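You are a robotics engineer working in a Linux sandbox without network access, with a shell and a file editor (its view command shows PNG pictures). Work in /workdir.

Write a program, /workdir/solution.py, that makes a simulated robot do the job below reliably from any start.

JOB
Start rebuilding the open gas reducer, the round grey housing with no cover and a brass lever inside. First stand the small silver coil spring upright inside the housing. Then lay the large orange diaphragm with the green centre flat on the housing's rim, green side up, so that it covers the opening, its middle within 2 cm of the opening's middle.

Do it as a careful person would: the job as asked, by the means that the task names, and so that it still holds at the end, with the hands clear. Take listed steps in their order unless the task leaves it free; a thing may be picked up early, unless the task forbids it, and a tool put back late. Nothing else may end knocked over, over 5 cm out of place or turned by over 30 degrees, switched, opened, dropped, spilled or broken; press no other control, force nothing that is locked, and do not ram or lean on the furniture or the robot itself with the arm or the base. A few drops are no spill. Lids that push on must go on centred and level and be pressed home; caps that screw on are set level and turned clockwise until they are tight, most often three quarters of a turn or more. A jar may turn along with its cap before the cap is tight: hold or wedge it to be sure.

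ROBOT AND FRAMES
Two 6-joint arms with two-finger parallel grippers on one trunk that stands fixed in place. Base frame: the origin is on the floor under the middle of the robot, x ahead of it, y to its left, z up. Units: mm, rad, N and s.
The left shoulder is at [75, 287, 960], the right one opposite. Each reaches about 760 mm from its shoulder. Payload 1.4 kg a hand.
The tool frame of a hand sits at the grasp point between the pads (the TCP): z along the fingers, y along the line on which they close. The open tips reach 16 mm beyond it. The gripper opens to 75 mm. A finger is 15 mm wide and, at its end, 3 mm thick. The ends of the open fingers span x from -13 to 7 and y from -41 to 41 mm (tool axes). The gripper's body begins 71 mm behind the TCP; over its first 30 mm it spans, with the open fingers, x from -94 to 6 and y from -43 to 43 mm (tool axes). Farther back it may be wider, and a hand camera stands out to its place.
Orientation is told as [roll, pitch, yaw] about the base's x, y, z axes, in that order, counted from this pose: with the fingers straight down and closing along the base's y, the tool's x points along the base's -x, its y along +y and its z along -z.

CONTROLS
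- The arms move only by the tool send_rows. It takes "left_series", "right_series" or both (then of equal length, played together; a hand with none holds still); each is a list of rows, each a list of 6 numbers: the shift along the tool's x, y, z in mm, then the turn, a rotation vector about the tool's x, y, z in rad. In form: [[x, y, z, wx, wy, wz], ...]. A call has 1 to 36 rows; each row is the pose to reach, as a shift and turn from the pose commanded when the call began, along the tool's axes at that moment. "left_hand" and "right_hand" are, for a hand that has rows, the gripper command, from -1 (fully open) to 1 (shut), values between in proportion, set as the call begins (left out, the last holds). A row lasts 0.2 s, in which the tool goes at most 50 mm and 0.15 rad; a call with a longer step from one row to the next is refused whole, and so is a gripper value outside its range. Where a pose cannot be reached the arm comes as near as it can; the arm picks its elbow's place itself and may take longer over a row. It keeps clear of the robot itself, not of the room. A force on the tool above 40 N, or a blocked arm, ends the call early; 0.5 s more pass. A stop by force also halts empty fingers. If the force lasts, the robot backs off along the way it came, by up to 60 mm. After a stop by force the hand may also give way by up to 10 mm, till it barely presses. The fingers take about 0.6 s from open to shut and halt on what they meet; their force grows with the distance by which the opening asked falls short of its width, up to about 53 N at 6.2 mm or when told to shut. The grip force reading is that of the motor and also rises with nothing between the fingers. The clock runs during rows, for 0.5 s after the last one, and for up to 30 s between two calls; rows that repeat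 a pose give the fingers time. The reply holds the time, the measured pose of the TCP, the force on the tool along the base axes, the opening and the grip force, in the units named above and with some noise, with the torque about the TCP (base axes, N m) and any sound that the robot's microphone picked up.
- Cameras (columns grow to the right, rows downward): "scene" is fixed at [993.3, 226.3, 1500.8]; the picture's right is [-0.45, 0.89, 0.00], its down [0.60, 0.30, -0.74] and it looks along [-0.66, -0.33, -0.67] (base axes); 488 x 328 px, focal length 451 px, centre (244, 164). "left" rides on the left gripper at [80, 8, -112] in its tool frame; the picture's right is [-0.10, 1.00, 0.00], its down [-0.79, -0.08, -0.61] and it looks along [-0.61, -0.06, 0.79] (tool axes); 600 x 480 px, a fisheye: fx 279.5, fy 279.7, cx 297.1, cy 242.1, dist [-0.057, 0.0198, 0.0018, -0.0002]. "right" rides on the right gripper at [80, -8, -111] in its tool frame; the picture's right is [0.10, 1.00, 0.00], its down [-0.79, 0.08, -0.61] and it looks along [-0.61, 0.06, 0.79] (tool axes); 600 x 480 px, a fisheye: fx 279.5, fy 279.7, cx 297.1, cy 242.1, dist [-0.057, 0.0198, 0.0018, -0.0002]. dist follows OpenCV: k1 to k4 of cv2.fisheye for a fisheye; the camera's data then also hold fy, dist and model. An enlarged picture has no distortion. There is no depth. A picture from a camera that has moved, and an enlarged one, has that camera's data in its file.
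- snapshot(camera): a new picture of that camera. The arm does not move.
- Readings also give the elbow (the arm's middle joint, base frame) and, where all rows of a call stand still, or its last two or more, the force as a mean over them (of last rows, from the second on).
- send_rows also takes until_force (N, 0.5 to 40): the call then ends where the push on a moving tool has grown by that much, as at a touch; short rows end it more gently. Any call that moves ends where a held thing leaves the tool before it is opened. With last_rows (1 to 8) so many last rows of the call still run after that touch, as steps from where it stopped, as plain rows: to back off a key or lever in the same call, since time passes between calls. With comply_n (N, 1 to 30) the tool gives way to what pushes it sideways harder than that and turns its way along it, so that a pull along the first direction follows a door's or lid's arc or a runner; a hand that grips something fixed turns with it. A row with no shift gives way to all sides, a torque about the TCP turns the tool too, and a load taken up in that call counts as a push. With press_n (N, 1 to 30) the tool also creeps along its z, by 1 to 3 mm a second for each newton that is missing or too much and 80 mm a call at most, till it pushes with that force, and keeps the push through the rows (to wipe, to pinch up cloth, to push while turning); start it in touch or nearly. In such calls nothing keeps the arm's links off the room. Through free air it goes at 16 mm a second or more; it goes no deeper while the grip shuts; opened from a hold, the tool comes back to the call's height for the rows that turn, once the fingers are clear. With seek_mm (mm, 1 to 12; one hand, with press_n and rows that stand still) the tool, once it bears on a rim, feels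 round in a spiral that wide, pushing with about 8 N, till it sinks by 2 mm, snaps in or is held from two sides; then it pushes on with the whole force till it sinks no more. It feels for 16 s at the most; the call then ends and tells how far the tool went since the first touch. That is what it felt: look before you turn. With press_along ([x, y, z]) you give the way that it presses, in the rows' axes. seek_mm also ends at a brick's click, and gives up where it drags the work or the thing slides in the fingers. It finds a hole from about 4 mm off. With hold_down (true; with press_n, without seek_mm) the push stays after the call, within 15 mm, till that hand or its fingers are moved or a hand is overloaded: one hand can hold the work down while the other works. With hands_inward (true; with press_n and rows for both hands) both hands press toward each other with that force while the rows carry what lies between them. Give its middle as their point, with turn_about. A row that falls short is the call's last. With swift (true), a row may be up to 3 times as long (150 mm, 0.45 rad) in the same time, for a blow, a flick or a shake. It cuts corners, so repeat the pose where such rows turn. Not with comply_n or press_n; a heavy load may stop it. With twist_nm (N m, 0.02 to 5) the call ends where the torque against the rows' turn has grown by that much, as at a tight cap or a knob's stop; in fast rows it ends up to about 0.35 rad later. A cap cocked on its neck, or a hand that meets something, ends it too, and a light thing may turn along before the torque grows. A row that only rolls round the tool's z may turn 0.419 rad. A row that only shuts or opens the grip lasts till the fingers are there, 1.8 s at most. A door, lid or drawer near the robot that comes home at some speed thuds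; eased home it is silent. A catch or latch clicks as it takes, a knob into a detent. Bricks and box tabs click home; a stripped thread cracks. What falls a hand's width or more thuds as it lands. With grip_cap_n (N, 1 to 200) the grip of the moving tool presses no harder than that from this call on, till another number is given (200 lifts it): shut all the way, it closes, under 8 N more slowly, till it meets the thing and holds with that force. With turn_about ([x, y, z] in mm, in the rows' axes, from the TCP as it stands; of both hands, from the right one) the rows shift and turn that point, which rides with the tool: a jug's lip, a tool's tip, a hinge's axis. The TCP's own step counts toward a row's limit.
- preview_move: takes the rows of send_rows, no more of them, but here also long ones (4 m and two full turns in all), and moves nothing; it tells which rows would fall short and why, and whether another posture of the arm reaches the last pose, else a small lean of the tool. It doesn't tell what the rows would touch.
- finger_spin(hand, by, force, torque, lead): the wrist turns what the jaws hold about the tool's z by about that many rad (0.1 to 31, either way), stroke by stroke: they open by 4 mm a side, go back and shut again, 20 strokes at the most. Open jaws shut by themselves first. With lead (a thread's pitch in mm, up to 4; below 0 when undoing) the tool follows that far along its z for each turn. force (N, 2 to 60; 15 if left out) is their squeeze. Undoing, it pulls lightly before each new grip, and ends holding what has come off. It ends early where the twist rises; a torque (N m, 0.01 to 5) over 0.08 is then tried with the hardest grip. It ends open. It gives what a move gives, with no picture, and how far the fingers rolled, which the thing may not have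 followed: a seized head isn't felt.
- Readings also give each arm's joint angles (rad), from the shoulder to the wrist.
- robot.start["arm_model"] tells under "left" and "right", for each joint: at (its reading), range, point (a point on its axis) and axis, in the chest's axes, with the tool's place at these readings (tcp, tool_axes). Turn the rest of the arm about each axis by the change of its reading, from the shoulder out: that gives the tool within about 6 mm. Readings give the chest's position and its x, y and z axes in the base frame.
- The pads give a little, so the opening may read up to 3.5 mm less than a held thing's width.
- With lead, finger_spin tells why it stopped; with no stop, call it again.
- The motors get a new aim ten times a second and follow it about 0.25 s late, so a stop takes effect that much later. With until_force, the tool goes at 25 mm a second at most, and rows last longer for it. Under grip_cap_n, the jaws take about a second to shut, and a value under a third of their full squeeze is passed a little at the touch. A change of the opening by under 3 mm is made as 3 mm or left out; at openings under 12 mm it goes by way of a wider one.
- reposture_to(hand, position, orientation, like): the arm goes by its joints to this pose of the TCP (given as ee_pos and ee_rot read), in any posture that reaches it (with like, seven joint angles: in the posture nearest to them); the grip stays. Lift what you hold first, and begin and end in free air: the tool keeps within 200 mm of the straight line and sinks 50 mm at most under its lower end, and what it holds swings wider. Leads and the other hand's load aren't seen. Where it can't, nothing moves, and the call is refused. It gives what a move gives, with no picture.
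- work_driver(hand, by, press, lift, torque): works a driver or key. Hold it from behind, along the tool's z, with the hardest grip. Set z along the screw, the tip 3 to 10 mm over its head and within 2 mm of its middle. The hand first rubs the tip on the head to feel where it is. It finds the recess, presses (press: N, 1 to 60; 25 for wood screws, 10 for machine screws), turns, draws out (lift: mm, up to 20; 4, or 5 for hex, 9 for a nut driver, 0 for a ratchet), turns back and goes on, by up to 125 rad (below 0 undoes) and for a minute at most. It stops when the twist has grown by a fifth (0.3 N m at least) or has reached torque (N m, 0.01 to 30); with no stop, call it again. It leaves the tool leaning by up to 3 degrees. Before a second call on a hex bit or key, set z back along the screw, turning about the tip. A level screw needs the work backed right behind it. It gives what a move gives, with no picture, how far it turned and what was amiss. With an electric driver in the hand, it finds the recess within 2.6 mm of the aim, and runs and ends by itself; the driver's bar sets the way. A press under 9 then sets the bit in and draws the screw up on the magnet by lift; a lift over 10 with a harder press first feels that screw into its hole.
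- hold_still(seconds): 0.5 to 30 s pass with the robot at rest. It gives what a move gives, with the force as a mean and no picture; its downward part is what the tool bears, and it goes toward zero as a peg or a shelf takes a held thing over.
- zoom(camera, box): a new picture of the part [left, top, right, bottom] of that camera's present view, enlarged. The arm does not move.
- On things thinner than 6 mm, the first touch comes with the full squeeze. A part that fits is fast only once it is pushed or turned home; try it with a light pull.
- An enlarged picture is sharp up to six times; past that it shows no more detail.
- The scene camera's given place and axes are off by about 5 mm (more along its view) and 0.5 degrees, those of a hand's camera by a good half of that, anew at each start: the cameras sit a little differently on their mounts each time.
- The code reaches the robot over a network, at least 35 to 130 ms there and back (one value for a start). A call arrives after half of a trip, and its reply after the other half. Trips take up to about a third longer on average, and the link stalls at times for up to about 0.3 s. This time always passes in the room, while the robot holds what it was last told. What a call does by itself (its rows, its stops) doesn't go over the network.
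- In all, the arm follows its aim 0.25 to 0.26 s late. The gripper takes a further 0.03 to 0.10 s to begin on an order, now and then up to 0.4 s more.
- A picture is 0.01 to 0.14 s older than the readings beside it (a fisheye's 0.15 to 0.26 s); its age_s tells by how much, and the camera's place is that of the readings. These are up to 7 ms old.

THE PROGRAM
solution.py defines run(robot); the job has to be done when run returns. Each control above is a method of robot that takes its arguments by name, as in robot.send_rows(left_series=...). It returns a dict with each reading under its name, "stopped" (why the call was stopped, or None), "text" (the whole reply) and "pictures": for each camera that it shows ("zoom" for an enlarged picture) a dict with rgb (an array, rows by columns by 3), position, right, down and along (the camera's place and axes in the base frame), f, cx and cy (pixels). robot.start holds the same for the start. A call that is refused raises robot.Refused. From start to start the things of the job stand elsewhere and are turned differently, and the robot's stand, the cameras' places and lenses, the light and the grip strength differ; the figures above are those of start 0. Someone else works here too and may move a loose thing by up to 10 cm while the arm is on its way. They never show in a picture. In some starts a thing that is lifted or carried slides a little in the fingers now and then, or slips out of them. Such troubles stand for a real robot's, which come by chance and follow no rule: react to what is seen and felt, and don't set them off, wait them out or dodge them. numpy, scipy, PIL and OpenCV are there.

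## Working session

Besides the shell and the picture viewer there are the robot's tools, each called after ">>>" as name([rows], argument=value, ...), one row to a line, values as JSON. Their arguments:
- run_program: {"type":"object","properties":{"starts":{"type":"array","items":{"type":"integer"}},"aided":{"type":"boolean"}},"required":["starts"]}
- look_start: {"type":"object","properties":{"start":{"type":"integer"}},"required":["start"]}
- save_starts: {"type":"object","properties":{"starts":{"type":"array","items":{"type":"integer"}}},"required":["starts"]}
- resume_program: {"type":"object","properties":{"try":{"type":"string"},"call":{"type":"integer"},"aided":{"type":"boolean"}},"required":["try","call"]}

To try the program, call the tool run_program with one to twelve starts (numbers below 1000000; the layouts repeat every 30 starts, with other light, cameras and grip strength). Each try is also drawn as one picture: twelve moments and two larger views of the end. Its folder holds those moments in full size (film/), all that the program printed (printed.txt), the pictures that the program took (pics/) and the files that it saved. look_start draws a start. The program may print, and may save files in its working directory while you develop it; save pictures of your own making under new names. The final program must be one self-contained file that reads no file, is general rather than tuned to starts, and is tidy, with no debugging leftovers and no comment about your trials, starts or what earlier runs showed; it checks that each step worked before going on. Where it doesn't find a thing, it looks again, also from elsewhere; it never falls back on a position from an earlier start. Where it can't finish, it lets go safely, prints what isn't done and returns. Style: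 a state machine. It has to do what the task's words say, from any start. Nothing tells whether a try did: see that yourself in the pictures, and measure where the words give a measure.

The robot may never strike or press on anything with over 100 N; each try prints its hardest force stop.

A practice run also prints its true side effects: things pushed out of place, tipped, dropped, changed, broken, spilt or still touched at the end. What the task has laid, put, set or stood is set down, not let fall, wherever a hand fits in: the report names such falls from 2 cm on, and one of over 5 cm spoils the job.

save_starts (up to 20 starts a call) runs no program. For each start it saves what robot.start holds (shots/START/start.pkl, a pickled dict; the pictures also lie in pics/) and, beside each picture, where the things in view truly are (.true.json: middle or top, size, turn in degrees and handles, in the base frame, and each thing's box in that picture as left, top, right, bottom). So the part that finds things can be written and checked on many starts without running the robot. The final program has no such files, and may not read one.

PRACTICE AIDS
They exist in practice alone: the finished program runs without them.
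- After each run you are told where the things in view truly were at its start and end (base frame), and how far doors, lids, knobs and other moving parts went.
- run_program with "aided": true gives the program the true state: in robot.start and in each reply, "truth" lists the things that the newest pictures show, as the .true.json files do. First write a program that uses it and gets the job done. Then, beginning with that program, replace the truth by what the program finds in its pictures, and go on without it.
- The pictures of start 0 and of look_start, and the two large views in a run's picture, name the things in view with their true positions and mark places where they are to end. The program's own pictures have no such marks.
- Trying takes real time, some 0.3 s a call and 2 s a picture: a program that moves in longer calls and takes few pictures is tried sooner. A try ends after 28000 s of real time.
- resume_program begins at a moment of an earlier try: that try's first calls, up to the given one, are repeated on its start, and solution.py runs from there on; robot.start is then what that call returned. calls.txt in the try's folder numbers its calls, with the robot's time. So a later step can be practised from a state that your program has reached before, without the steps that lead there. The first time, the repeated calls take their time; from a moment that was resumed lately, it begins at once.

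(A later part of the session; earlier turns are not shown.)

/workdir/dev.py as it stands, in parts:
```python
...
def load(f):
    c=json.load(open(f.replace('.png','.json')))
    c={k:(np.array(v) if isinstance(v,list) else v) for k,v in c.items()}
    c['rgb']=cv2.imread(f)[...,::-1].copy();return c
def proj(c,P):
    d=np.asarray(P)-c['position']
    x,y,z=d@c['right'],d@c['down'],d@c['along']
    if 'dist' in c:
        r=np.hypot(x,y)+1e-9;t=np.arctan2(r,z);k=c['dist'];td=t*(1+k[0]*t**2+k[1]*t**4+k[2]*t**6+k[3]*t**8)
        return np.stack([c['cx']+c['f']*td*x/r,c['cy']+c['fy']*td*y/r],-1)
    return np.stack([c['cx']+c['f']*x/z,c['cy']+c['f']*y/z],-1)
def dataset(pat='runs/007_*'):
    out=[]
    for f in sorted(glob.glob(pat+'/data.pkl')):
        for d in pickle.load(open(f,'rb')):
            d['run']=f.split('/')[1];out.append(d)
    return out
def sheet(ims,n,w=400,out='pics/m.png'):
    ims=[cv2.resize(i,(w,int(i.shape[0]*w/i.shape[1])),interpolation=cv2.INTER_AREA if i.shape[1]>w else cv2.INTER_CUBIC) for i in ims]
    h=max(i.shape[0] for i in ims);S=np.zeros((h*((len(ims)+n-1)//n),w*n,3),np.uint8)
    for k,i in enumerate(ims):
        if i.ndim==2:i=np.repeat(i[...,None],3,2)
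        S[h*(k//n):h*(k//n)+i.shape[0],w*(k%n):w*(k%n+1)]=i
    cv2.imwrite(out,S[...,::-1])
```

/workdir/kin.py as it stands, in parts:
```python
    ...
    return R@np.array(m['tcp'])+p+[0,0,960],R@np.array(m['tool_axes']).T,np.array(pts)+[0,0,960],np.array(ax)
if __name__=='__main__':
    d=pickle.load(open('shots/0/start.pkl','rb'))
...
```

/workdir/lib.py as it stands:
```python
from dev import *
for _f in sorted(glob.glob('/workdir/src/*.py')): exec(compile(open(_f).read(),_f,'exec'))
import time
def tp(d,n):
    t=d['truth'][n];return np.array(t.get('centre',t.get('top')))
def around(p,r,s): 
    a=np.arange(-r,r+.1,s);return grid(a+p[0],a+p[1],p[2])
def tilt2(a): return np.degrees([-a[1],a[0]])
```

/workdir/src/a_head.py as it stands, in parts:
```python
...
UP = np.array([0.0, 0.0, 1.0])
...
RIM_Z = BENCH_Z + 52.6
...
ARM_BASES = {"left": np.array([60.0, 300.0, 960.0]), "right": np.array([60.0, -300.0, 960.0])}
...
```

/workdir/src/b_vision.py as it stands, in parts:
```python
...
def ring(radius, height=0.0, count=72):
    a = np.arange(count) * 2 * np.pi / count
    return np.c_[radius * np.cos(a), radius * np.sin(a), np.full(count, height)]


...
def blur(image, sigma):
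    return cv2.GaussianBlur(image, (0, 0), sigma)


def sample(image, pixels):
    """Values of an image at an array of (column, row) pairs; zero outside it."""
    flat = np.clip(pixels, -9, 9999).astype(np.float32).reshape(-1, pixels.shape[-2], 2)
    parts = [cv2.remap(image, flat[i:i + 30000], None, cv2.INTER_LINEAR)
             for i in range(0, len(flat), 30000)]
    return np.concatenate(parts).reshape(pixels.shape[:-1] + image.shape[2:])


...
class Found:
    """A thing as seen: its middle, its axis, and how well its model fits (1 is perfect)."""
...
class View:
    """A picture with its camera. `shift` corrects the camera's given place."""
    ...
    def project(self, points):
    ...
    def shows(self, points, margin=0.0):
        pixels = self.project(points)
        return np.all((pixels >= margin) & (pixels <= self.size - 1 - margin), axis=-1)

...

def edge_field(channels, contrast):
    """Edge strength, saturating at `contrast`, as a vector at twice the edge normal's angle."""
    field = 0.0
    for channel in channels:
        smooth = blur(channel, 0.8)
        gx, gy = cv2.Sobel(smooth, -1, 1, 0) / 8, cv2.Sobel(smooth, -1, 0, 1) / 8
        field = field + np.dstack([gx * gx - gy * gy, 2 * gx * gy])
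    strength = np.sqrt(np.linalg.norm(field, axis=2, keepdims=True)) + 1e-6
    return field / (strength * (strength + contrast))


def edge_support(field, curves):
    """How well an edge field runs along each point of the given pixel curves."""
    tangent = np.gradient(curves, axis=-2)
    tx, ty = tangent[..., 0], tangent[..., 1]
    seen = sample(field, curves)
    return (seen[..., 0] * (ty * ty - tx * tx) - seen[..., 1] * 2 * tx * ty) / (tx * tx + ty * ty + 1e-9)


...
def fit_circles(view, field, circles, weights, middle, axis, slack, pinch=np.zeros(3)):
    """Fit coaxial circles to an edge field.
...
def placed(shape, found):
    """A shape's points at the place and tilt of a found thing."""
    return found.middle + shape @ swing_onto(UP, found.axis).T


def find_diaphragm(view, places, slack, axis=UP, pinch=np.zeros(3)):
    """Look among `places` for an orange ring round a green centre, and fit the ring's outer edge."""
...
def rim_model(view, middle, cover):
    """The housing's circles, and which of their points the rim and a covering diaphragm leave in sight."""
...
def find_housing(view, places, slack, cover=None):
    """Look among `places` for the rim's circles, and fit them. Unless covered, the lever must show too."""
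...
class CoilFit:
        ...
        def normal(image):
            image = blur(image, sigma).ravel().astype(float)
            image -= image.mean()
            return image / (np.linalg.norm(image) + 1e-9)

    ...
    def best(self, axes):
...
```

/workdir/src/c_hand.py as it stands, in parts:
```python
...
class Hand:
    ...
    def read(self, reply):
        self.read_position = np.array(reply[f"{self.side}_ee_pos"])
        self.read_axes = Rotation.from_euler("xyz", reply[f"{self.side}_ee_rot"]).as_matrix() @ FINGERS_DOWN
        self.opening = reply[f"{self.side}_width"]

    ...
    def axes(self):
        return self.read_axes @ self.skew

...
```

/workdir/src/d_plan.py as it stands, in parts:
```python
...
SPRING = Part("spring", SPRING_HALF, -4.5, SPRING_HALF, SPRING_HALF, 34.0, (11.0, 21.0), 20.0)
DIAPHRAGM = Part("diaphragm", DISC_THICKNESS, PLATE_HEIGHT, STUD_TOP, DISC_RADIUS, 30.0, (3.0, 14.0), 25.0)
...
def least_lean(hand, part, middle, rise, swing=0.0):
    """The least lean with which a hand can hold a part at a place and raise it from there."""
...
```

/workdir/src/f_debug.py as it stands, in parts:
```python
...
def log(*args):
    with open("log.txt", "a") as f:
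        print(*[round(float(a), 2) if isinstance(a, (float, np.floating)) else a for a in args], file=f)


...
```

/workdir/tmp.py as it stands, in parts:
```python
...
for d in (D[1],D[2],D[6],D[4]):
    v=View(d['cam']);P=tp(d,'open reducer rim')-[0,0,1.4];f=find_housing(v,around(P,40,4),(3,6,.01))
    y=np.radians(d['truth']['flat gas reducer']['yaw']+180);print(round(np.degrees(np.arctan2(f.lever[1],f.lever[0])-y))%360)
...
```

```bash
cd /workdir; for s in 13 0 1 3 4; do echo == $s; awk '/STATE carry diaphragm/{c++} c' runs/010_start$s/log.txt | cut -c1-170 | awk '/STATE carry/{buf=""} {buf=buf"\n"$0} END{print buf}' ; done
```

```text
== 13

STATE carry diaphragm left
   .61 t87.4 l 16 [410.5, 60.4, 900.0] w 6.1 f [4.1, -3.4, 0.1] 
held (array([-0.76, -0.39,  3.58]), 2, 0.41)
rim <[431.65 144.23 853.96] ax[ 0.04 -0.    1.  ] q0.69>
aligned [433.11 144.05 852.6 ] [ 0.   0.  -7.1] [-3.52  1.4   1.54]
   .64 t92.4 l 10 [434.5, 147.3, 902.3] w 6.1 f [3.1, -1.0, -1.2] 
   .65 t93.4 l 2 [430.3, 147.2, 904.1] w 6.1 f [6.1, -2.0, -1.4] 
STATE set_down diaphragm left
held (array([ 6.67, -9.18,  4.23]), 13, 0.34)
   .67 t95.0 l 3 [429.0, 146.1, 895.0] w 6.1 f [3.2, -1.0, 0.9] 
   .68 t96.0 l 2 [430.1, 145.3, 892.3] w 6.1 f [1.6, 0.6, -0.4] 
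   .69 t97.0 l 2 [431.9, 143.4, 891.5] w 6.1 f [-0.4, -0.7, 0.9] 
   .70 t98.0 l 2 [431.0, 143.9, 887.1] w 6.1 f [-0.2, 0.4, 1.6] 
   .71 t99.1 l 2 [431.3, 144.6, 884.4] w 6.1 f [0.1, 0.2, 0.7] 
   .72 t100.1 l 2 [430.5, 144.6, 881.8] w 6.1 f [0.3, 0.3, 2.1] 
   .73 t101.1 l 2 [430.4, 144.3, 881.6] w 6.1 f [1.5, -0.5, 3.3] 
   .74 t102.2 l 2 [430.3, 144.4, 881.0] w 6.1 f [4.3, -1.6, 6.9] 
   .75 t103.2 l 2 [430.4, 144.8, 881.3] w 6.1 f [1.2, 0.4, 3.3] 
down [ 0.02 -0.35 -5.43] 6.1
   .76 t105.2 l 6 [430.4, 144.0, 881.1] w 18.1 f [2.0, 0.0, 2.2] 
   .77 t107.7 l 9 [429.7, 144.8, 920.2] w 18.1 f [0.7, -0.5, -1.4] 
placed <[435.76 147.05 852.22] ax[-0.03 -0.01  1.  ] q0.48> [ 2.66  2.99 -5.68]
STATE finish diaphragm left
end 18.1
   .80 t110.3 l 8 [304.7, 330.0, 1016.4] w 74.5 f [2.6, 0.2, 0.9] 
== 0

STATE carry diaphragm right
   .65 t92.2 r 22 [492.1, 31.5, 894.1] w 4.0 f [-4.7, -3.9, -0.8] 
held (array([-3.24,  1.19,  4.52]), 4, 0.46)
rim <[504.98 172.47 843.01] ax[-0.07 -0.01  1.  ] q0.61>
aligned [500.94 172.07 852.6 ] [ 0.  0. 16.] [ 1.44  2.14 -1.08]
   .68 t98.3 r 15 [498.1, 167.2, 885.1] w 4.0 f [-5.1, -5.9, -0.9] 
   .69 t99.3 r 2 [499.9, 169.3, 879.6] w 4.0 f [5.8, 4.4, 4.0] 
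   .70 t100.3 r 2 [498.0, 166.5, 879.6] w 4.0 f [6.8, 5.9, 3.4] 
   .71 t101.3 r 2 [496.3, 164.7, 879.7] w 4.0 f [6.2, 4.2, 2.0] 
STATE set_down diaphragm right
held (array([ 0.55, -0.2 , -1.74]), 6, 0.48)
   .73 t102.9 r 3 [496.8, 165.6, 878.6] w 3.9 f [6.6, 5.2, 3.2] 
   .74 t104.1 r 3 [497.2, 165.9, 877.9] w 3.9 f [6.4, 5.2, 5.5] 
   .75 t105.5 r 4 [488.1, 161.2, 879.8] w 4.0 f [-4.8, -7.3, -1.0] 
down [-5.58 -3.79 17.33] 4.0
   .76 t107.5 r 6 [487.9, 161.4, 879.8] w 16.1 f [-3.0, -3.4, -0.8] 
   .77 t109.9 r 9 [487.7, 160.7, 929.0] w 16.1 f [-5.2, -5.9, -1.7] 
placed <[497.02 165.34 872.3 ] ax[ 0.07 -0.    1.  ] q0.55> [-3.92 -6.73 14.4 ]
STATE finish diaphragm right
end 16.1
   .80 t114.0 r 15 [299.1, -331.5, 990.6] w 75.0 f [1.6, -0.1, 0.0] 
== 1

STATE carry diaphragm right
   .96 t122.9 r 22 [480.1, 41.0, 916.3] w 6.0 f [-4.7, -3.7, -2.0] 
held (array([-1.82,  0.47,  7.27]), 3, 0.46)
rim <[461.56 150.75 856.54] ax[-0.01  0.01  1.  ] q0.57>
aligned [461.   151.22 852.6 ] [  0.     0.   -22.78] [-0.4   7.88  0.69]
   .99 t128.1 r 12 [458.1, 148.0, 917.4] w 6.0 f [-7.2, -7.7, -2.8] 
STATE set_down diaphragm right
held (array([1.84, 0.64, 8.59]), 7, 0.44)
   .101 t129.6 r 3 [457.3, 148.1, 903.4] w 6.0 f [6.7, 6.8, 1.5] 
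   .102 t130.5 r 2 [457.1, 147.9, 903.0] w 6.0 f [6.9, 6.9, 2.6] 
   .103 t131.5 r 2 [457.1, 147.9, 902.5] w 6.0 f [6.1, 7.0, 3.8] 
   .104 t132.4 r 2 [457.0, 148.0, 902.2] w 6.0 f [7.6, 6.7, 4.0] 
   .105 t133.4 r 2 [457.0, 147.9, 902.0] w 6.0 f [6.4, 6.7, 4.5] 
   .106 t134.3 r 2 [456.8, 147.4, 901.2] w 6.0 f [0.4, 1.5, 3.4] 
   .107 t135.3 r 2 [456.9, 147.0, 901.5] w 6.0 f [-6.8, -7.2, -1.6] 
down [-0.19  0.19 -0.24] 6.0
   .108 t137.2 r 6 [458.1, 148.2, 904.1] w 17.9 f [-3.7, -5.6, -0.3] 
   .109 t139.6 r 9 [460.3, 149.1, 963.8] w 17.9 f [-7.0, -7.9, -2.7] 
placed None None
STATE finish diaphragm right
end 17.9
   .112 t143.1 r 14 [302.6, -331.2, 1035.1] w 75.0 f [2.4, -0.4, 3.2] 
== 3

STATE carry diaphragm left
   .90 t125.0 l 17 [463.8, 160.4, 893.9] w 4.2 f [0.3, -0.4, -0.7] 
held (array([ 0.67, -2.14,  9.67]), 4, 0.47)
rim <[461.62 250.66 849.27] ax[-0.02  0.02  1.  ] q0.55>
aligned [460.84 251.65 852.6 ] [ 0.    0.   -0.87] [-0.35  2.37 -0.09]
   .93 t129.9 l 11 [458.4, 253.7, 897.1] w 4.2 f [2.8, -0.6, -0.1] 
STATE set_down diaphragm left
held (array([ 5.01, -2.62,  8.75]), 5, 0.44)
   .95 t131.4 l 3 [458.8, 253.4, 891.0] w 4.2 f [3.2, -0.8, -0.2] 
   .96 t132.5 l 2 [457.9, 252.0, 885.1] w 4.2 f [1.5, 0.1, 1.3] 
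   .97 t133.5 l 2 [458.1, 252.0, 883.7] w 4.2 f [1.0, -1.1, 1.7] 
   .98 t135.0 l 2 [458.2, 251.3, 882.7] w 4.0 f [-1.3, 1.0, 1.5] 
   .99 t136.0 l 2 [458.4, 251.5, 882.3] w 4.0 f [-0.7, 0.9, 4.8] 
   .100 t137.0 l 2 [458.4, 251.6, 882.6] w 4.0 f [-0.8, -0.3, 2.7] 
down [ 0.39 -0.27  3.07] 4.0
   .101 t139.0 l 6 [459.5, 250.0, 882.6] w 16.2 f [0.9, -0.4, 1.1] 
   .102 t141.4 l 9 [458.7, 250.0, 919.7] w 16.0 f [0.5, -0.1, -2.5] 
placed <[466.04 241.73 856.2 ] ax[ 0.01 -0.04  1.  ] q0.53> [ 5.19 -9.92 -1.7 ]
STATE finish diaphragm left
end 16.0
   .105 t143.7 l 6 [302.5, 331.1, 1011.4] w 75.0 f [2.6, -0.8, 1.7] 
== 4

STATE carry diaphragm right
   .65 t85.9 r 14 [523.0, -22.2, 901.5] w 5.6 f [-5.5, -2.1, -0.3] 
held (array([-1.26,  1.47,  6.01]), 2, 0.43)
rim <[525.93  76.46 858.09] ax[-0.07  0.06  1.  ] q0.53>
aligned [523.37  78.54 852.6 ] [  0.     0.   -14.03] [-6.44  2.96  4.55]
   .68 t91.1 r 11 [517.2, 74.6, 908.1] w 5.6 f [-2.5, -3.6, -0.6] 
STATE set_down diaphragm right
held (array([0.14, 1.08, 1.97]), 1, 0.46)
   .70 t92.7 r 3 [517.1, 74.2, 899.8] w 5.6 f [0.2, 0.5, 0.9] 
   .71 t93.6 r 2 [517.8, 74.0, 895.0] w 5.6 f [1.3, 0.3, 0.3] 
   .72 t94.6 r 2 [517.6, 73.7, 891.8] w 5.6 f [1.2, 0.9, 0.9] 
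   .73 t95.6 r 2 [517.3, 74.0, 887.7] w 5.6 f [2.4, 2.0, 1.0] 
   .74 t96.5 r 2 [518.5, 74.5, 885.0] w 5.5 f [3.0, 2.5, 0.9] 
   .75 t97.5 r 2 [518.7, 74.9, 882.4] w 5.5 f [3.8, 3.8, 2.5] 
   .76 t98.5 r 2 [518.7, 74.6, 882.1] w 5.5 f [4.3, 4.4, 2.0] 
   .77 t99.5 r 2 [518.8, 74.4, 881.8] w 5.5 f [6.2, 5.6, 4.5] 
   .78 t100.4 r 2 [518.9, 74.4, 882.3] w 5.5 f [1.6, 1.1, 0.3] 
down [ 1.61  1.07 -9.98] 5.5
   .79 t102.5 r 6 [521.8, 72.6, 884.1] w 17.4 f [-0.3, -1.7, 1.3] 
   .80 t105.0 r 9 [522.3, 72.3, 933.5] w 17.4 f [-6.1, -4.8, -1.6] 
placed <[523.19  72.76 848.83] ax[0.14 0.02 0.99] q0.55> [-0.19 -5.78 -9.07]
STATE finish diaphragm right
end 17.4
   .83 t108.5 r 13 [301.2, -330.5, 1022.9] w 74.5 f [1.3, 0.2, 0.7] 
```

```bash
cd /workdir; fs=""; for s in 13 0 1 3 4; do fs="$fs $(ls runs/010_start$s/pics/*_left.png runs/010_start$s/pics/*_right.png | sort | tail -5 | sed -n '1p;3p;4p')"; done; python3 - $fs <<'E'
import sys
from lib import *
sheet([load(f)['rgb'][20:340,100:500] for f in sys.argv[1:]],3,400)
E
```

```text
(no output)
```

View /workdir/pics/m.png

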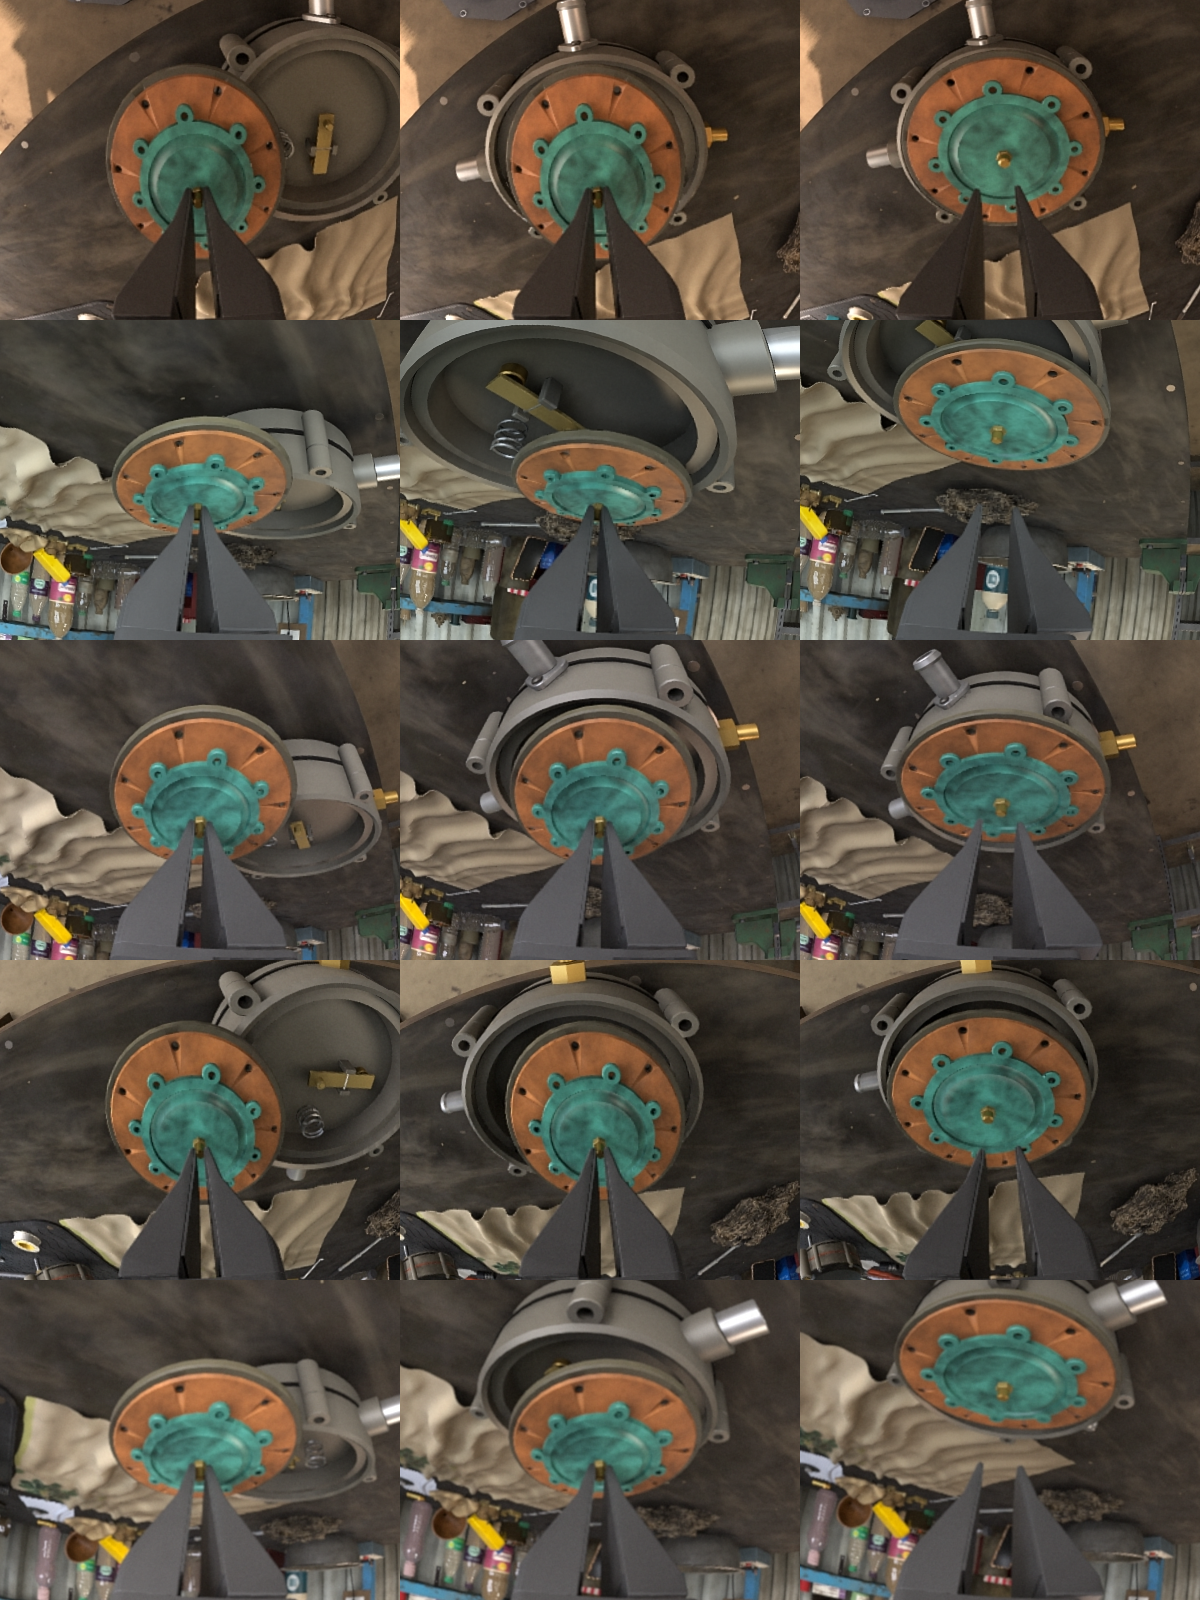

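```bash
cd /workdir; python3 - <<'E'
from lib import *
ims=[]
for s in (1,4,13):
    f=sorted(glob.glob(f'runs/010_start{s}/pics/*_left.png')+glob.glob(f'runs/010_start{s}/pics/*_right.png'))[-1]
    ims.append(load(f)['rgb'][0:220,170:450])
for s,p in ((1,[467,130,854]),(4,[531,70,854]),(13,[434,149,854])):
    c=load(f'runs/010_start{s}/pics/000_scene.png'); im=cv2.imread(sorted(glob.glob(f'runs/010_start{s}/film/*'))[-1])[...,::-1]
    k=im.shape[1]/c['rgb'].shape[1]; u,v=(proj(c,p)*k).astype(int); h=int(60*k)
    ims.append(im[max(v-h,0):v+h,u-h:u+h])
sheet(ims,3,480)
E
```

```text
(no output)
```

View /workdir/pics/m.png

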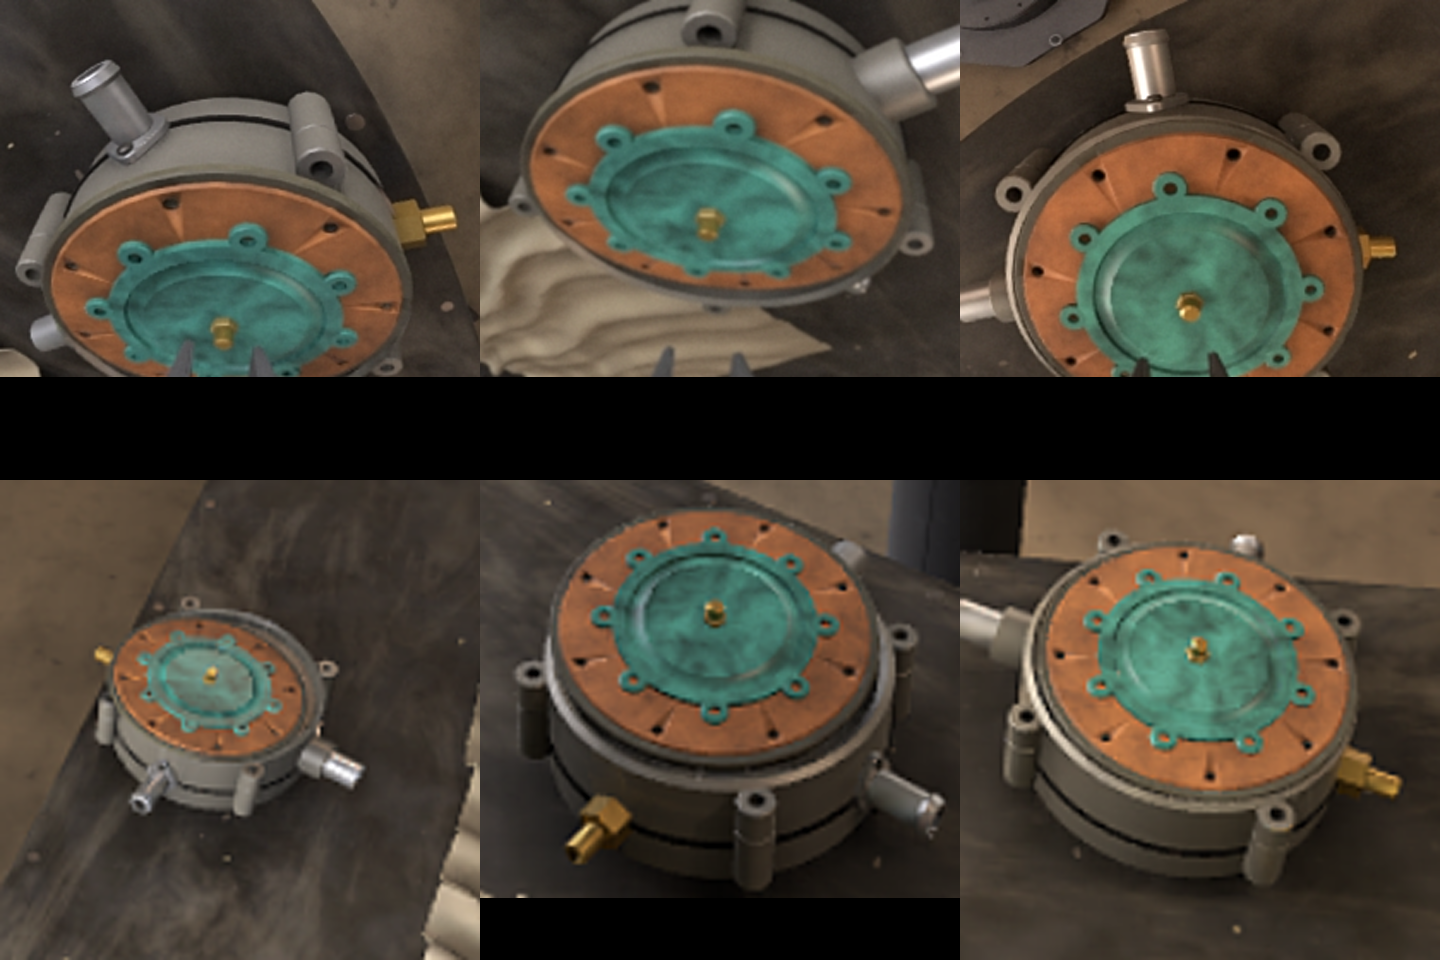

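```bash
cd /workdir; cat > t3.py <<'E'
from lib import *
D=[d for d in dataset() if d['tag'] in('hou','hzoom')]
print(len(D), D[0].keys())
rs=np.arange(64,78,.4); zs=np.arange(-58,6,.4)
acc=np.zeros((len(zs),len(rs)));n=0
for d in D:
    v=View(d['pic'] if 'pic' in d else d)
    t=tp(d,'open reducer rim')
    r=find_housing(v,around(t,21,3),(4,10,0.05))
    if r is None or r.quality<0.5: continue
    f=edge_field([np.log(v.rgb.mean(2)+12)],0.03)
    e=v.position-r.middle
    if np.hypot(*e[:2])<110: continue
    h=np.arctan2(e[1],e[0]); w=np.arccos(72/np.hypot(*e[:2]))*.9; a=h+np.linspace(-w,w,40)
    P=np.stack(np.broadcast_arrays(rs[None,:,None]*np.cos(a),rs[None,:,None]*np.sin(a),zs[:,None,None]),-1)
    acc+=edge_support(f,v.project(placed(P,r))).mean(-1);n+=1
acc/=n;print(n)
m=(acc==ndi.maximum_filter(acc,(5,15)))&(acc>0.15)
for i,j in zip(*np.nonzero(m)):print(round(rs[j],1),round(zs[i],1),round(acc[i,j],2))
cv2.imwrite('pics/m.png',cv2.resize((np.clip(acc[::-1],0,.7)/.7*255).astype(np.uint8),None,fx=4,fy=4,interpolation=0))
E
python3 t3.py
```

```text
21 dict_keys(['tag', 'cam', 'truth', 'p', 'R', 'w', 'side', 'run'])Traceback (most recent call last):
  File "/workdir/t3.py", line 7, in <module>
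    v=View(d['pic'] if 'pic' in d else d)
  File "/workdir/src/b_vision.py", line 60, in __init__
    self.rgb = np.asarray(picture["rgb"], np.float32)
                          ~~~~~~~^^^^^^^
KeyError: 'rgb'
```

```bash
cd /workdir; sed -i "s/View(d\['pic'\] if 'pic' in d else d)/View(d['cam'])/" t3.py; python3 t3.py; python3 - <<'E'
from lib import *
D=[d for d in dataset() if d['tag'] in('hzoom',)]
sheet([d['cam']['rgb'] for d in D[:4]],4,380)
E
```

```text
21 dict_keys(['tag', 'cam', 'truth', 'p', 'R', 'w', 'side', 'run'])
21
65.6 -58.0 0.43
71.6 -52.0 0.53
72.8 -48.4 0.54
72.4 -28.0 0.63
66.0 -0.8 0.64
66.4 0.4 0.64
72.4 0.8 0.72
69.2 2.4 0.64
```

View /workdir/pics/m.png

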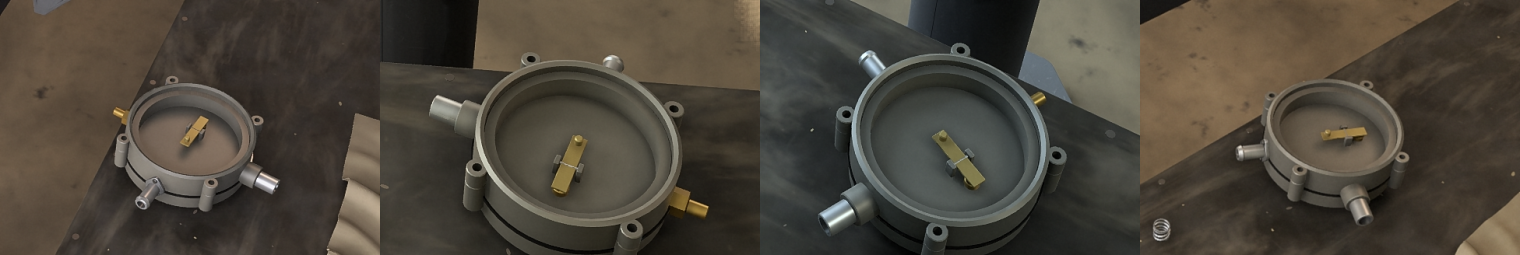

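```bash
cd /workdir; cat >> t3.py <<'E'
j=np.argmin(abs(rs-72));print([(round(z,1),round(a,2)) for z,a in zip(zs,acc[:,j]) if z<-20 and a>0.15])
E
python3 t3.py | tail -1 | sed 's/np.float64//g'
```

```text
[((-58.0), (0.26)), ((-57.6), (0.27)), ((-57.2), (0.27)), ((-56.8), (0.28)), ((-56.4), (0.28)), ((-56.0), (0.29)), ((-55.6), (0.31)), ((-55.2), (0.33)), ((-54.8), (0.35)), ((-54.4), (0.37)), ((-54.0), (0.39)), ((-53.6), (0.41)), ((-53.2), (0.43)), ((-52.8), (0.46)), ((-52.4), (0.49)), ((-52.0), (0.51)), ((-51.6), (0.53)), ((-51.2), (0.53)), ((-50.8), (0.53)), ((-50.4), (0.53)), ((-50.0), (0.52)), ((-49.6), (0.52)), ((-49.2), (0.51)), ((-48.8), (0.49)), ((-48.4), (0.46)), ((-48.0), (0.43)), ((-47.6), (0.4)), ((-47.2), (0.36)), ((-46.8), (0.33)), ((-46.4), (0.3)), ((-46.0), (0.27)), ((-45.6), (0.25)), ((-45.2), (0.23)), ((-44.8), (0.21)), ((-44.4), (0.21)), ((-44.0), (0.21)), ((-43.6), (0.22)), ((-43.2), (0.23)), ((-42.8), (0.25)), ((-42.4), (0.27)), ((-42.0), (0.29)), ((-41.6), (0.32)), ((-41.2), (0.34)), ((-40.8), (0.36)), ((-40.4), (0.37)), ((-40.0), (0.39)), ((-39.6), (0.41)), ((-39.2), (0.42)), ((-38.8), (0.43)), ((-38.4), (0.44)), ((-38.0), (0.45)), ((-37.6), (0.46)), ((-37.2), (0.46)), ((-36.8), (0.47)), ((-36.4), (0.48)), ((-36.0), (0.48)), ((-35.6), (0.49)), ((-35.2), (0.49)), ((-34.8), (0.5)), ((-34.4), (0.5)), ((-34.0), (0.5)), ((-33.6), (0.5)), ((-33.2), (0.49)), ((-32.8), (0.5)), ((-32.4), (0.5)), ((-32.0), (0.52)), ((-31.6), (0.54)), ((-31.2), (0.55)), ((-30.8), (0.57)), ((-30.4), (0.59)), ((-30.0), (0.6)), ((-29.6), (0.62)), ((-29.2), (0.62)), ((-28.8), (0.62)), ((-28.4), (0.62)), ((-28.0), (0.6)), ((-27.6), (0.59)), ((-27.2), (0.56)), ((-26.8), (0.52)), ((-26.4), (0.48)), ((-26.0), (0.44)), ((-25.6), (0.41)), ((-25.2), (0.38)), ((-24.8), (0.35)), ((-24.4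), (0.33)), ((-24.0), (0.31)), ((-23.6), (0.29)), ((-23.2), (0.28)), ((-22.8), (0.27)), ((-22.4), (0.26)), ((-22.0), (0.25)), ((-21.6), (0.25)), ((-21.2), (0.24)), ((-20.8), (0.23)), ((-20.4), (0.22)), ((-20.0), (0.21))]
```

```bash
cd /workdir; cat > t3.py <<'E'
from lib import *
import re
ims=[]
T={13:[434,149],0:[494,130],1:[467,130],2:[506,214],3:[452,242],4:[531,70]}
for s,t in T.items():
  for f in sorted(glob.glob(f'runs/010_start{s}/pics/*_left.png')+glob.glob(f'runs/010_start{s}/pics/*_right.png'))[2:]:
    v=View(load(f)); t3=np.r_[t,RIM_Z]
    if not 100<np.linalg.norm((v.position-t3)[:2])<200: continue
    r=find_housing(v,around(t3,27,3),(4,10,0.05))
    if r is None or r.quality<0.5: continue
    e=v.position-r.middle
    h=np.arctan2(e[1],e[0]); w=np.arccos(72/np.hypot(*e[:2]))*.9; a=h+np.linspace(-w,w,240)
    zs=np.arange(8,-62,-.2)
    P=np.stack(np.broadcast_arrays(72*np.cos(a)[None],72*np.sin(a)[None],zs[:,None]),-1)
    im=sample(v.rgb,v.project(placed(P,r)))
    im=np.clip(im*110/np.median(im),0,255).astype(np.uint8)
    for z in range(0,-61,-10): im[int((8-z)/.2),:12]=(255,0,0)
    g=np.log(np.median(im.mean(2),1)+12); d=np.abs(ndi.gaussian_filter1d(g,3,order=1))
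    print(s,f[-13:],round(r.quality,2),zs[(d==ndi.maximum_filter1d(d,9))&(d>0.006)].round(1))
    ims.append(im)
sheet(ims[:12],6,240)
E
python3 t3.py
```

```text
13 /031_left.png 0.59 [ -0.6  -4.2  -7.6  -9.4 -31.6 -36.  -50.4]
13 /033_left.png 0.58 [ -0.6  -9.2 -31.2 -35.2 -50.4]
3 /027_left.png 0.52 [  6.   -0.2 -40.  -45.2 -54.6 -57.4]
```

View /workdir/pics/m.png

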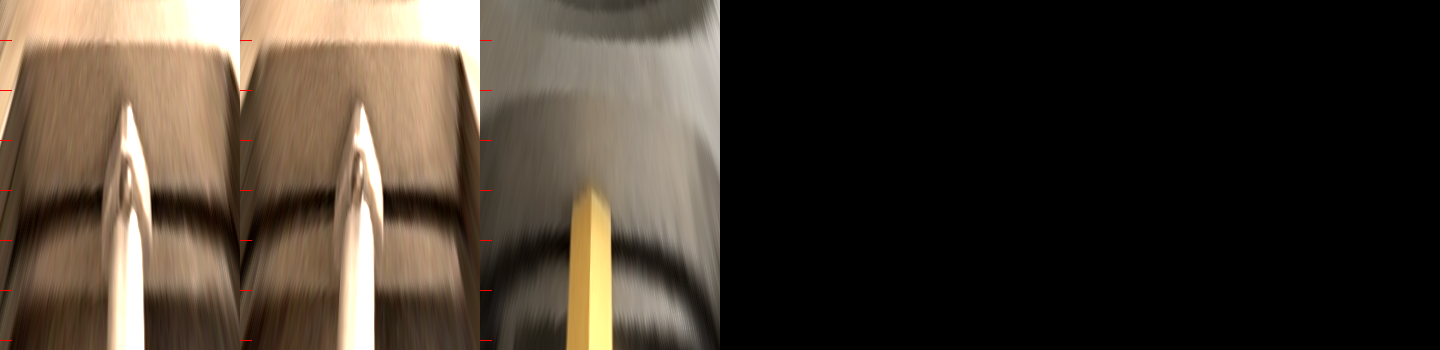

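```bash
cd /workdir; python3 - <<'E'
from lib import *
a=load('runs/010_start3/pics/027_left.png')['rgb'][0:300,100:500]
fs=sorted(glob.glob('runs/010_start0/pics/*_right.png'))
b=load(fs[-3])['rgb'][0:300,80:480]
sheet([a,b],2,760)
E
```

```text
(no output)
```

View /workdir/pics/m.png

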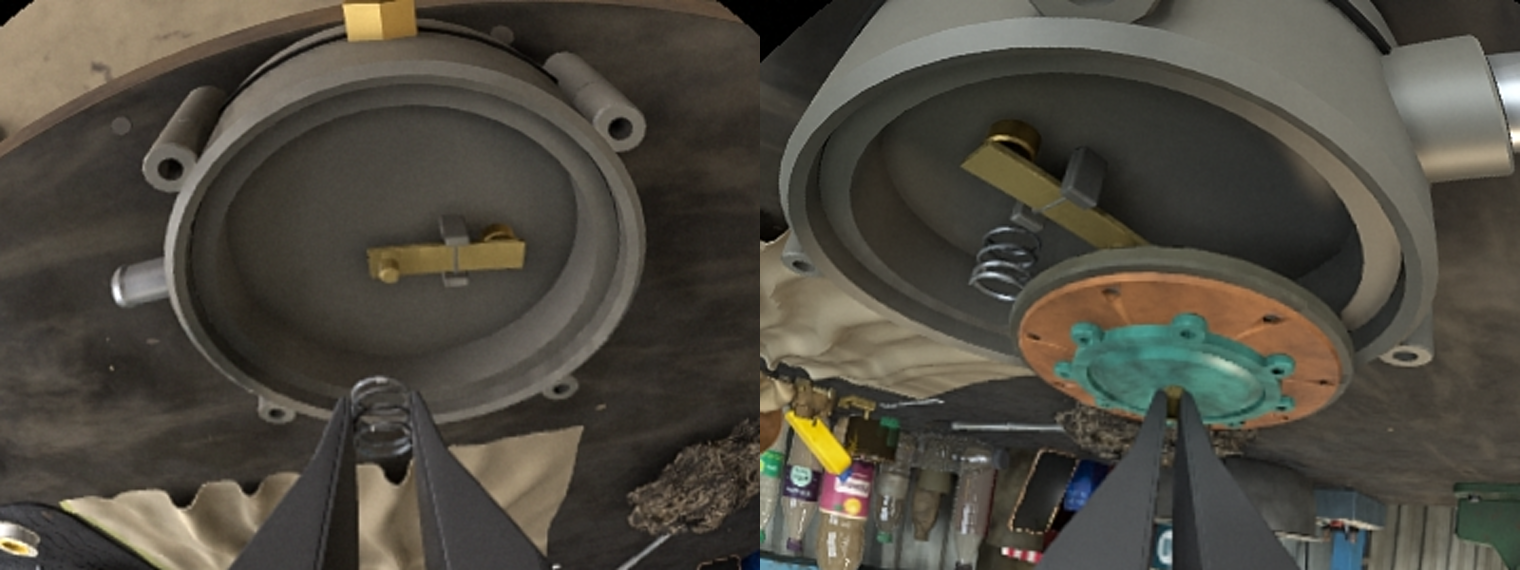

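```bash
cd /workdir; nproc; python3 - <<'E'
p='src/b_vision.py'; s=open(p).read()
old=s[s.index('def edge_field'):s.index('def edge_support')]
new='''def edge_field(channels, contrast):
    """Thin edges, as vectors at twice the edge normal's angle: of about length 1 where well over `contrast`."""
    field = 0.0
    for channel in channels:
        smooth = blur(channel, 0.8)
        gx, gy = cv2.Sobel(smooth, -1, 1, 0) / 8, cv2.Sobel(smooth, -1, 0, 1) / 8
        field = field + np.dstack([gx * gx - gy * gy, 2 * gx * gy])
    strength = np.sqrt(np.linalg.norm(field, axis=2))
    return field / np.square(1.5 * blur(strength, 1.5) + contrast)[..., None]


'''
s=s.replace(old,new)
open(p,'w').write(s)
E
cat > t4.py <<'E'
from lib import *
from multiprocessing import Pool
T={13:[434,149],0:[494,130],1:[467,130],2:[506,214],3:[452,242],4:[531,70]}
items=[]
for s,t in T.items():
  for f in sorted(glob.glob(f'runs/010_start{s}/pics/*_left.png')+glob.glob(f'runs/010_start{s}/pics/*_right.png'))[2:]:
    c=load(f); v=View(c); t3=np.r_[t,RIM_Z]
    if np.linalg.norm(v.position-t3)<300 and v.shows(t3+ring(70),5).mean()>0.7: items.append((f,c,t3))
for d in dataset():
    if d['tag']=='hou': items.append((d['run'],d['cam'],tp(d,'open reducer rim')))
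def gold(it):
    f,c,t=it; v=View(c); cv2.setNumThreads(1)
    field=edge_field([np.log(v.rgb.mean(2)+12)],0.01)
    dia=find_diaphragm(v,np.concatenate([around(t+[0,0,z],120,6) for z in (0,20)]),(5,10,0.1),UP,v.axes[0])
    if dia is not None and np.linalg.norm((dia.middle-t)[:2])<125 and dia.middle[2]>835: return None
    rng=np.random.default_rng(1); best=None
    for k in range(14):
        p=t+rng.normal(0,1,3)*[9,9,7]
        r=fit_circles(v,field,*rim_model(v,p,None),p,UP,(5,10,0.05))
        r=fit_circles(v,field,*rim_model(v,r.middle,None),r.middle,r.axis,(1.5,4,0.015))
        if best is None or r.quality>best.quality: best=r
    return f,c,t,(best.middle,best.axis,best.quality)
if __name__=='__main__':
    print(len(items))
    R=[r for r in Pool(4).map(gold,items) if r]
    pickle.dump(R,open('pics/gold.pkl','wb'))
    for f,c,t,g in R: print(f[-28:],g[0]-t,tilt2(g[1]),round(g[2],2))
E
OMP_NUM_THREADS=1 OPENBLAS_NUM_THREADS=1 python3 t4.py
```

```text
2
58
10_start13/pics/031_left.png [ 1.34 -5.87  7.28] [-3.59 -0.8 ] 0.55
10_start13/pics/033_left.png [ 0.76 -7.47  7.33] [-3.72 -0.77] 0.54
10_start13/pics/076_left.png [-1.48 -6.78  2.15] [-3.8  -0.21] 0.48
10_start13/pics/077_left.png [-1.5  -6.77  2.17] [-3.77 -0.18] 0.48
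10_start13/pics/081_left.png [ 1.54 -7.28  6.58] [-3.88 -1.56] 0.33
10_start13/pics/095_left.png [-2.87 -6.54  4.26] [-4.39 -8.09] 0.25
10_start13/pics/096_left.png [-1.18 -6.67  5.82] [-3.2  -5.63] 0.26
010_start0/pics/009_left.png [-4.83  2.78  4.38] [ 0.32 -0.67] 0.42
010_start0/pics/028_left.png [-1.83  0.62  3.35] [ 0.73 -0.2 ] 0.59
010_start0/pics/034_left.png [-2.78 -1.62  3.59] [ 0.65 -0.16] 0.59
10_start0/pics/081_right.png [ 1.55 -1.57  4.22] [2.68 4.59] 0.35
10_start0/pics/082_right.png [2.08 2.24 3.24] [2.65 4.13] 0.35
10_start0/pics/088_right.png [-1.77 -1.66 -0.  ] [2.61 4.31] 0.46
010_start1/pics/069_left.png [-0.83  4.98 -1.7 ] [2.21 2.2 ] 0.55
010_start1/pics/074_left.png [-1.01  4.44 -2.17] [2.28 2.12] 0.56
10_start1/pics/117_right.png [-5.07 25.42 28.31] [ 5.14 -5.96] 0.37
10_start1/pics/118_right.png [-5.21 25.9  28.16] [ 5.1  -6.08] 0.36
10_start1/pics/132_right.png [  1.08 -37.43  21.61] [-10.67  12.67] 0.14
10_start1/pics/133_right.png [ -1.99 -40.71  32.72] [-13.13   9.31] 0.14
010_start2/pics/067_left.png [-0.25  0.09  2.54] [-1.04  0.87] 0.55
010_start2/pics/072_left.png [-0.77 -2.71  3.02] [-1.03  0.69] 0.52
010_start3/pics/027_left.png [3.37 5.57 3.62] [ 1.66 -0.63] 0.55
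010_start3/pics/030_left.png [2.87 6.54 3.33] [ 1.69 -0.42] 0.58
010_start3/pics/111_left.png [10.87 10.31  2.16] [-0.84 -1.72] 0.34
010_start3/pics/112_left.png [10.95 10.31  2.05] [-0.83 -1.77] 0.34
010_start3/pics/114_left.png [1.61 4.7  3.15] [ 1.86 -0.98] 0.42
010_start3/pics/126_left.png [2.15 3.83 6.05] [ 1.78 -5.43] 0.34
010_start4/pics/008_left.png [-6.78  8.77  6.78] [0.67 0.04] 0.49
010_start4/pics/027_left.png [-1.23  7.14  3.15] [0.74 0.19] 0.42
010_start4/pics/035_left.png [-1.07  6.96  2.44] [0.78 0.28] 0.43
10_start4/pics/058_right.png [46.6  73.54 -5.97] [-15.34   1.97] 0.44
10_start4/pics/060_right.png [10.04 19.09  6.11] [-12.13  -2.39] 0.42
10_start4/pics/066_right.png [19.59 58.99 -3.48] [-6.77  0.46] 0.41
10_start4/pics/074_right.png [-5.43 44.94 -3.19] [-4.14 -2.2 ] 0.43
10_start4/pics/078_right.png [29.77 89.42 -3.75] [-4.97 -0.65] 0.47
10_start4/pics/081_right.png [-6.92 -0.5   4.41] [-2.18 -2.48] 0.27
10_start4/pics/082_right.png [-6.42  1.75  3.36] [-1.97 -2.65] 0.28
10_start4/pics/085_right.png [0.01 3.5  7.66] [-1.53 -2.31] 0.3
007_start1 [-1.72  6.34 -7.39] [1.64 2.32] 0.57
007_start1 [-0.26  5.35 -7.33] [1.9  2.34] 0.54
007_start13 [ 2.28 -7.16  5.04] [-3.6  -0.86] 0.63
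007_start13 [ 1.59 -5.31  5.17] [-3.56 -0.8 ] 0.57
007_start15 [-3.42 -3.98  4.64] [-3.04 -0.57] 0.47
007_start15 [-3.99 -2.73  4.64] [-2.91 -0.48] 0.46
007_start16 [-0.83 -2.33  4.37] [-1.04 -0.87] 0.59
007_start16 [-1.39 -1.88  4.57] [-0.98 -0.96] 0.53
007_start2 [-0.   -1.46 -0.93] [-0.46  0.69] 0.53
007_start2 [-0.13 -1.01 -0.8 ] [-0.17  0.55] 0.48
007_start22 [ 2.63 -6.91  2.69] [-0.87 -0.33] 0.58
007_start22 [ 2.18 -6.55  2.94] [-0.99 -0.35] 0.57
007_start28 [ 4.48 -2.26  6.8 ] [-0.98 -1.54] 0.59
007_start28 [ 3.14 -2.41  6.95] [-1.07 -1.54] 0.52
```

```bash
cd /workdir; cat > t5.py <<'E'
from lib import *
R=[r for r in pickle.load(open('pics/gold.pkl','rb')) if r[3][2]>0.45 and np.linalg.norm(r[3][0]-r[2])<15]
V=[View(r[1]) for r in R]; F=[blur(edge_field([np.log(v.rgb.mean(2)+12)],0.01),0.5) for v in V]
P=[Found(r[3][0],r[3][1],1) for r in R]
rs=np.arange(52,78,.25); zs=np.arange(-56,6,.25)
a=np.arange(90)*2*np.pi/90
def visible(v,mid,pts):
    to=v.position-mid-pts; vis=v.shows(mid+pts,2)
    rad=np.hypot(pts[...,0],pts[...,1])
    for R_,h,slack in ((72,0,.6),(69.2,2.3,.6),(66.4,0,.6),(58.1,-6.2,.6)):
        rise=h-pts[...,2:]
        cr=np.linalg.norm((pts+to*rise/to[...,2:])[...,:2],axis=-1)
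        vis&=(rise[...,0]<=1)|np.where(rad>70.5,cr>R_-slack,cr<R_+slack)
    return vis
num=0;den=0
G=np.stack(np.broadcast_arrays(rs[None,:,None]*np.cos(a),rs[None,:,None]*np.sin(a),zs[:,None,None]),-1)
for v,f,p in zip(V,F,P):
    s=edge_support(f,v.project(placed(G,p))); w=visible(v,p.middle,G)
    num=num+(s*w).sum(-1);den=den+w.sum(-1)
acc=num/(den+30)
m=(acc==ndi.maximum_filter(acc,(9,9)))&(acc>0.15)
for i,j in zip(*np.nonzero(m)):print(rs[j],zs[i],round(acc[i,j],2),den[i,j])
cv2.imwrite('pics/m.png',cv2.resize((np.clip(acc[::-1],0,.7)/.7*255).astype(np.uint8),None,fx=3,fy=3,interpolation=0))
E
python3 t5.py
```

```text
72.5 -49.0 0.43 827
72.5 -35.5 0.41 795
59.0 -31.75 0.27 1571
55.75 -28.75 0.27 1806
72.5 -28.25 0.53 787
58.0 -25.0 0.44 1671
56.25 -16.0 0.23 2028
54.5 -15.0 0.24 2339
72.75 -14.25 0.26 807
72.75 -10.75 0.26 835
66.5 -6.75 0.47 1886
58.0 -6.0 0.57 2520
62.5 -3.25 0.31 2518
59.75 -1.25 0.3 2520
66.25 -0.25 0.68 2520
72.25 -0.25 0.59 2144
69.25 2.25 0.54 2518
```

View /workdir/pics/m.png

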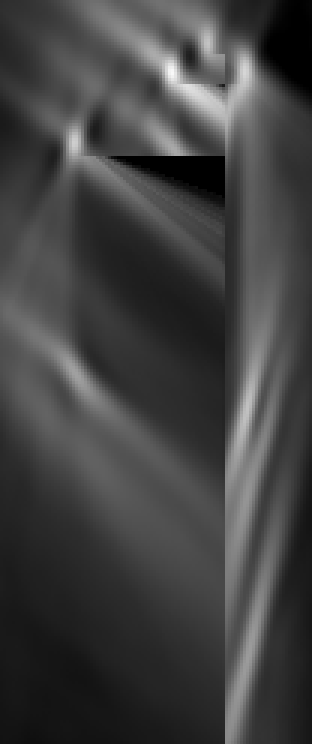

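```bash
cd /workdir; python3 - <<'E'
from lib import *
class H(Hand):
    def __init__(s,side): s.side=side; s.base=ARM_BASES[side]; s.skew=np.eye(3); s.lift=np.zeros(3)
L,R_=H('left'),H('right')
for k in range(30):
    t=json.load(open(f'shots/{k}/pics/000_scene.true.json'))
    t={x['name']:x for x in t} if isinstance(t,list) else t
    g=lambda n:np.array(t[n].get('centre',t[n].get('middle',t[n].get('top'))),float)
    s,d,h=g('idle spring'),g('orange diaphragm'),g('open reducer rim')
    d[2]=803
    f=lambda hand,part,p,r:round(np.degrees(least_lean(hand,part,p,r))) if np.isfinite(least_lean(hand,part,p,r)) else 99
    print(k,s[:2],d[:2],h[:2],'| spring L',f(L,SPRING,s,30),'R',f(R_,SPRING,s,30),'| dia L',f(L,DIAPHRAGM,d,30),'R',f(R_,DIAPHRAGM,d,30),'| hou L',f(L,DIAPHRAGM,h,25),'R',f(R_,DIAPHRAGM,h,25))
E
```

```text
Traceback (most recent call last):
  File "<stdin>", line 9, in <module>
  File "<stdin>", line 8, in <lambda>
KeyError: 'idle spring'
```

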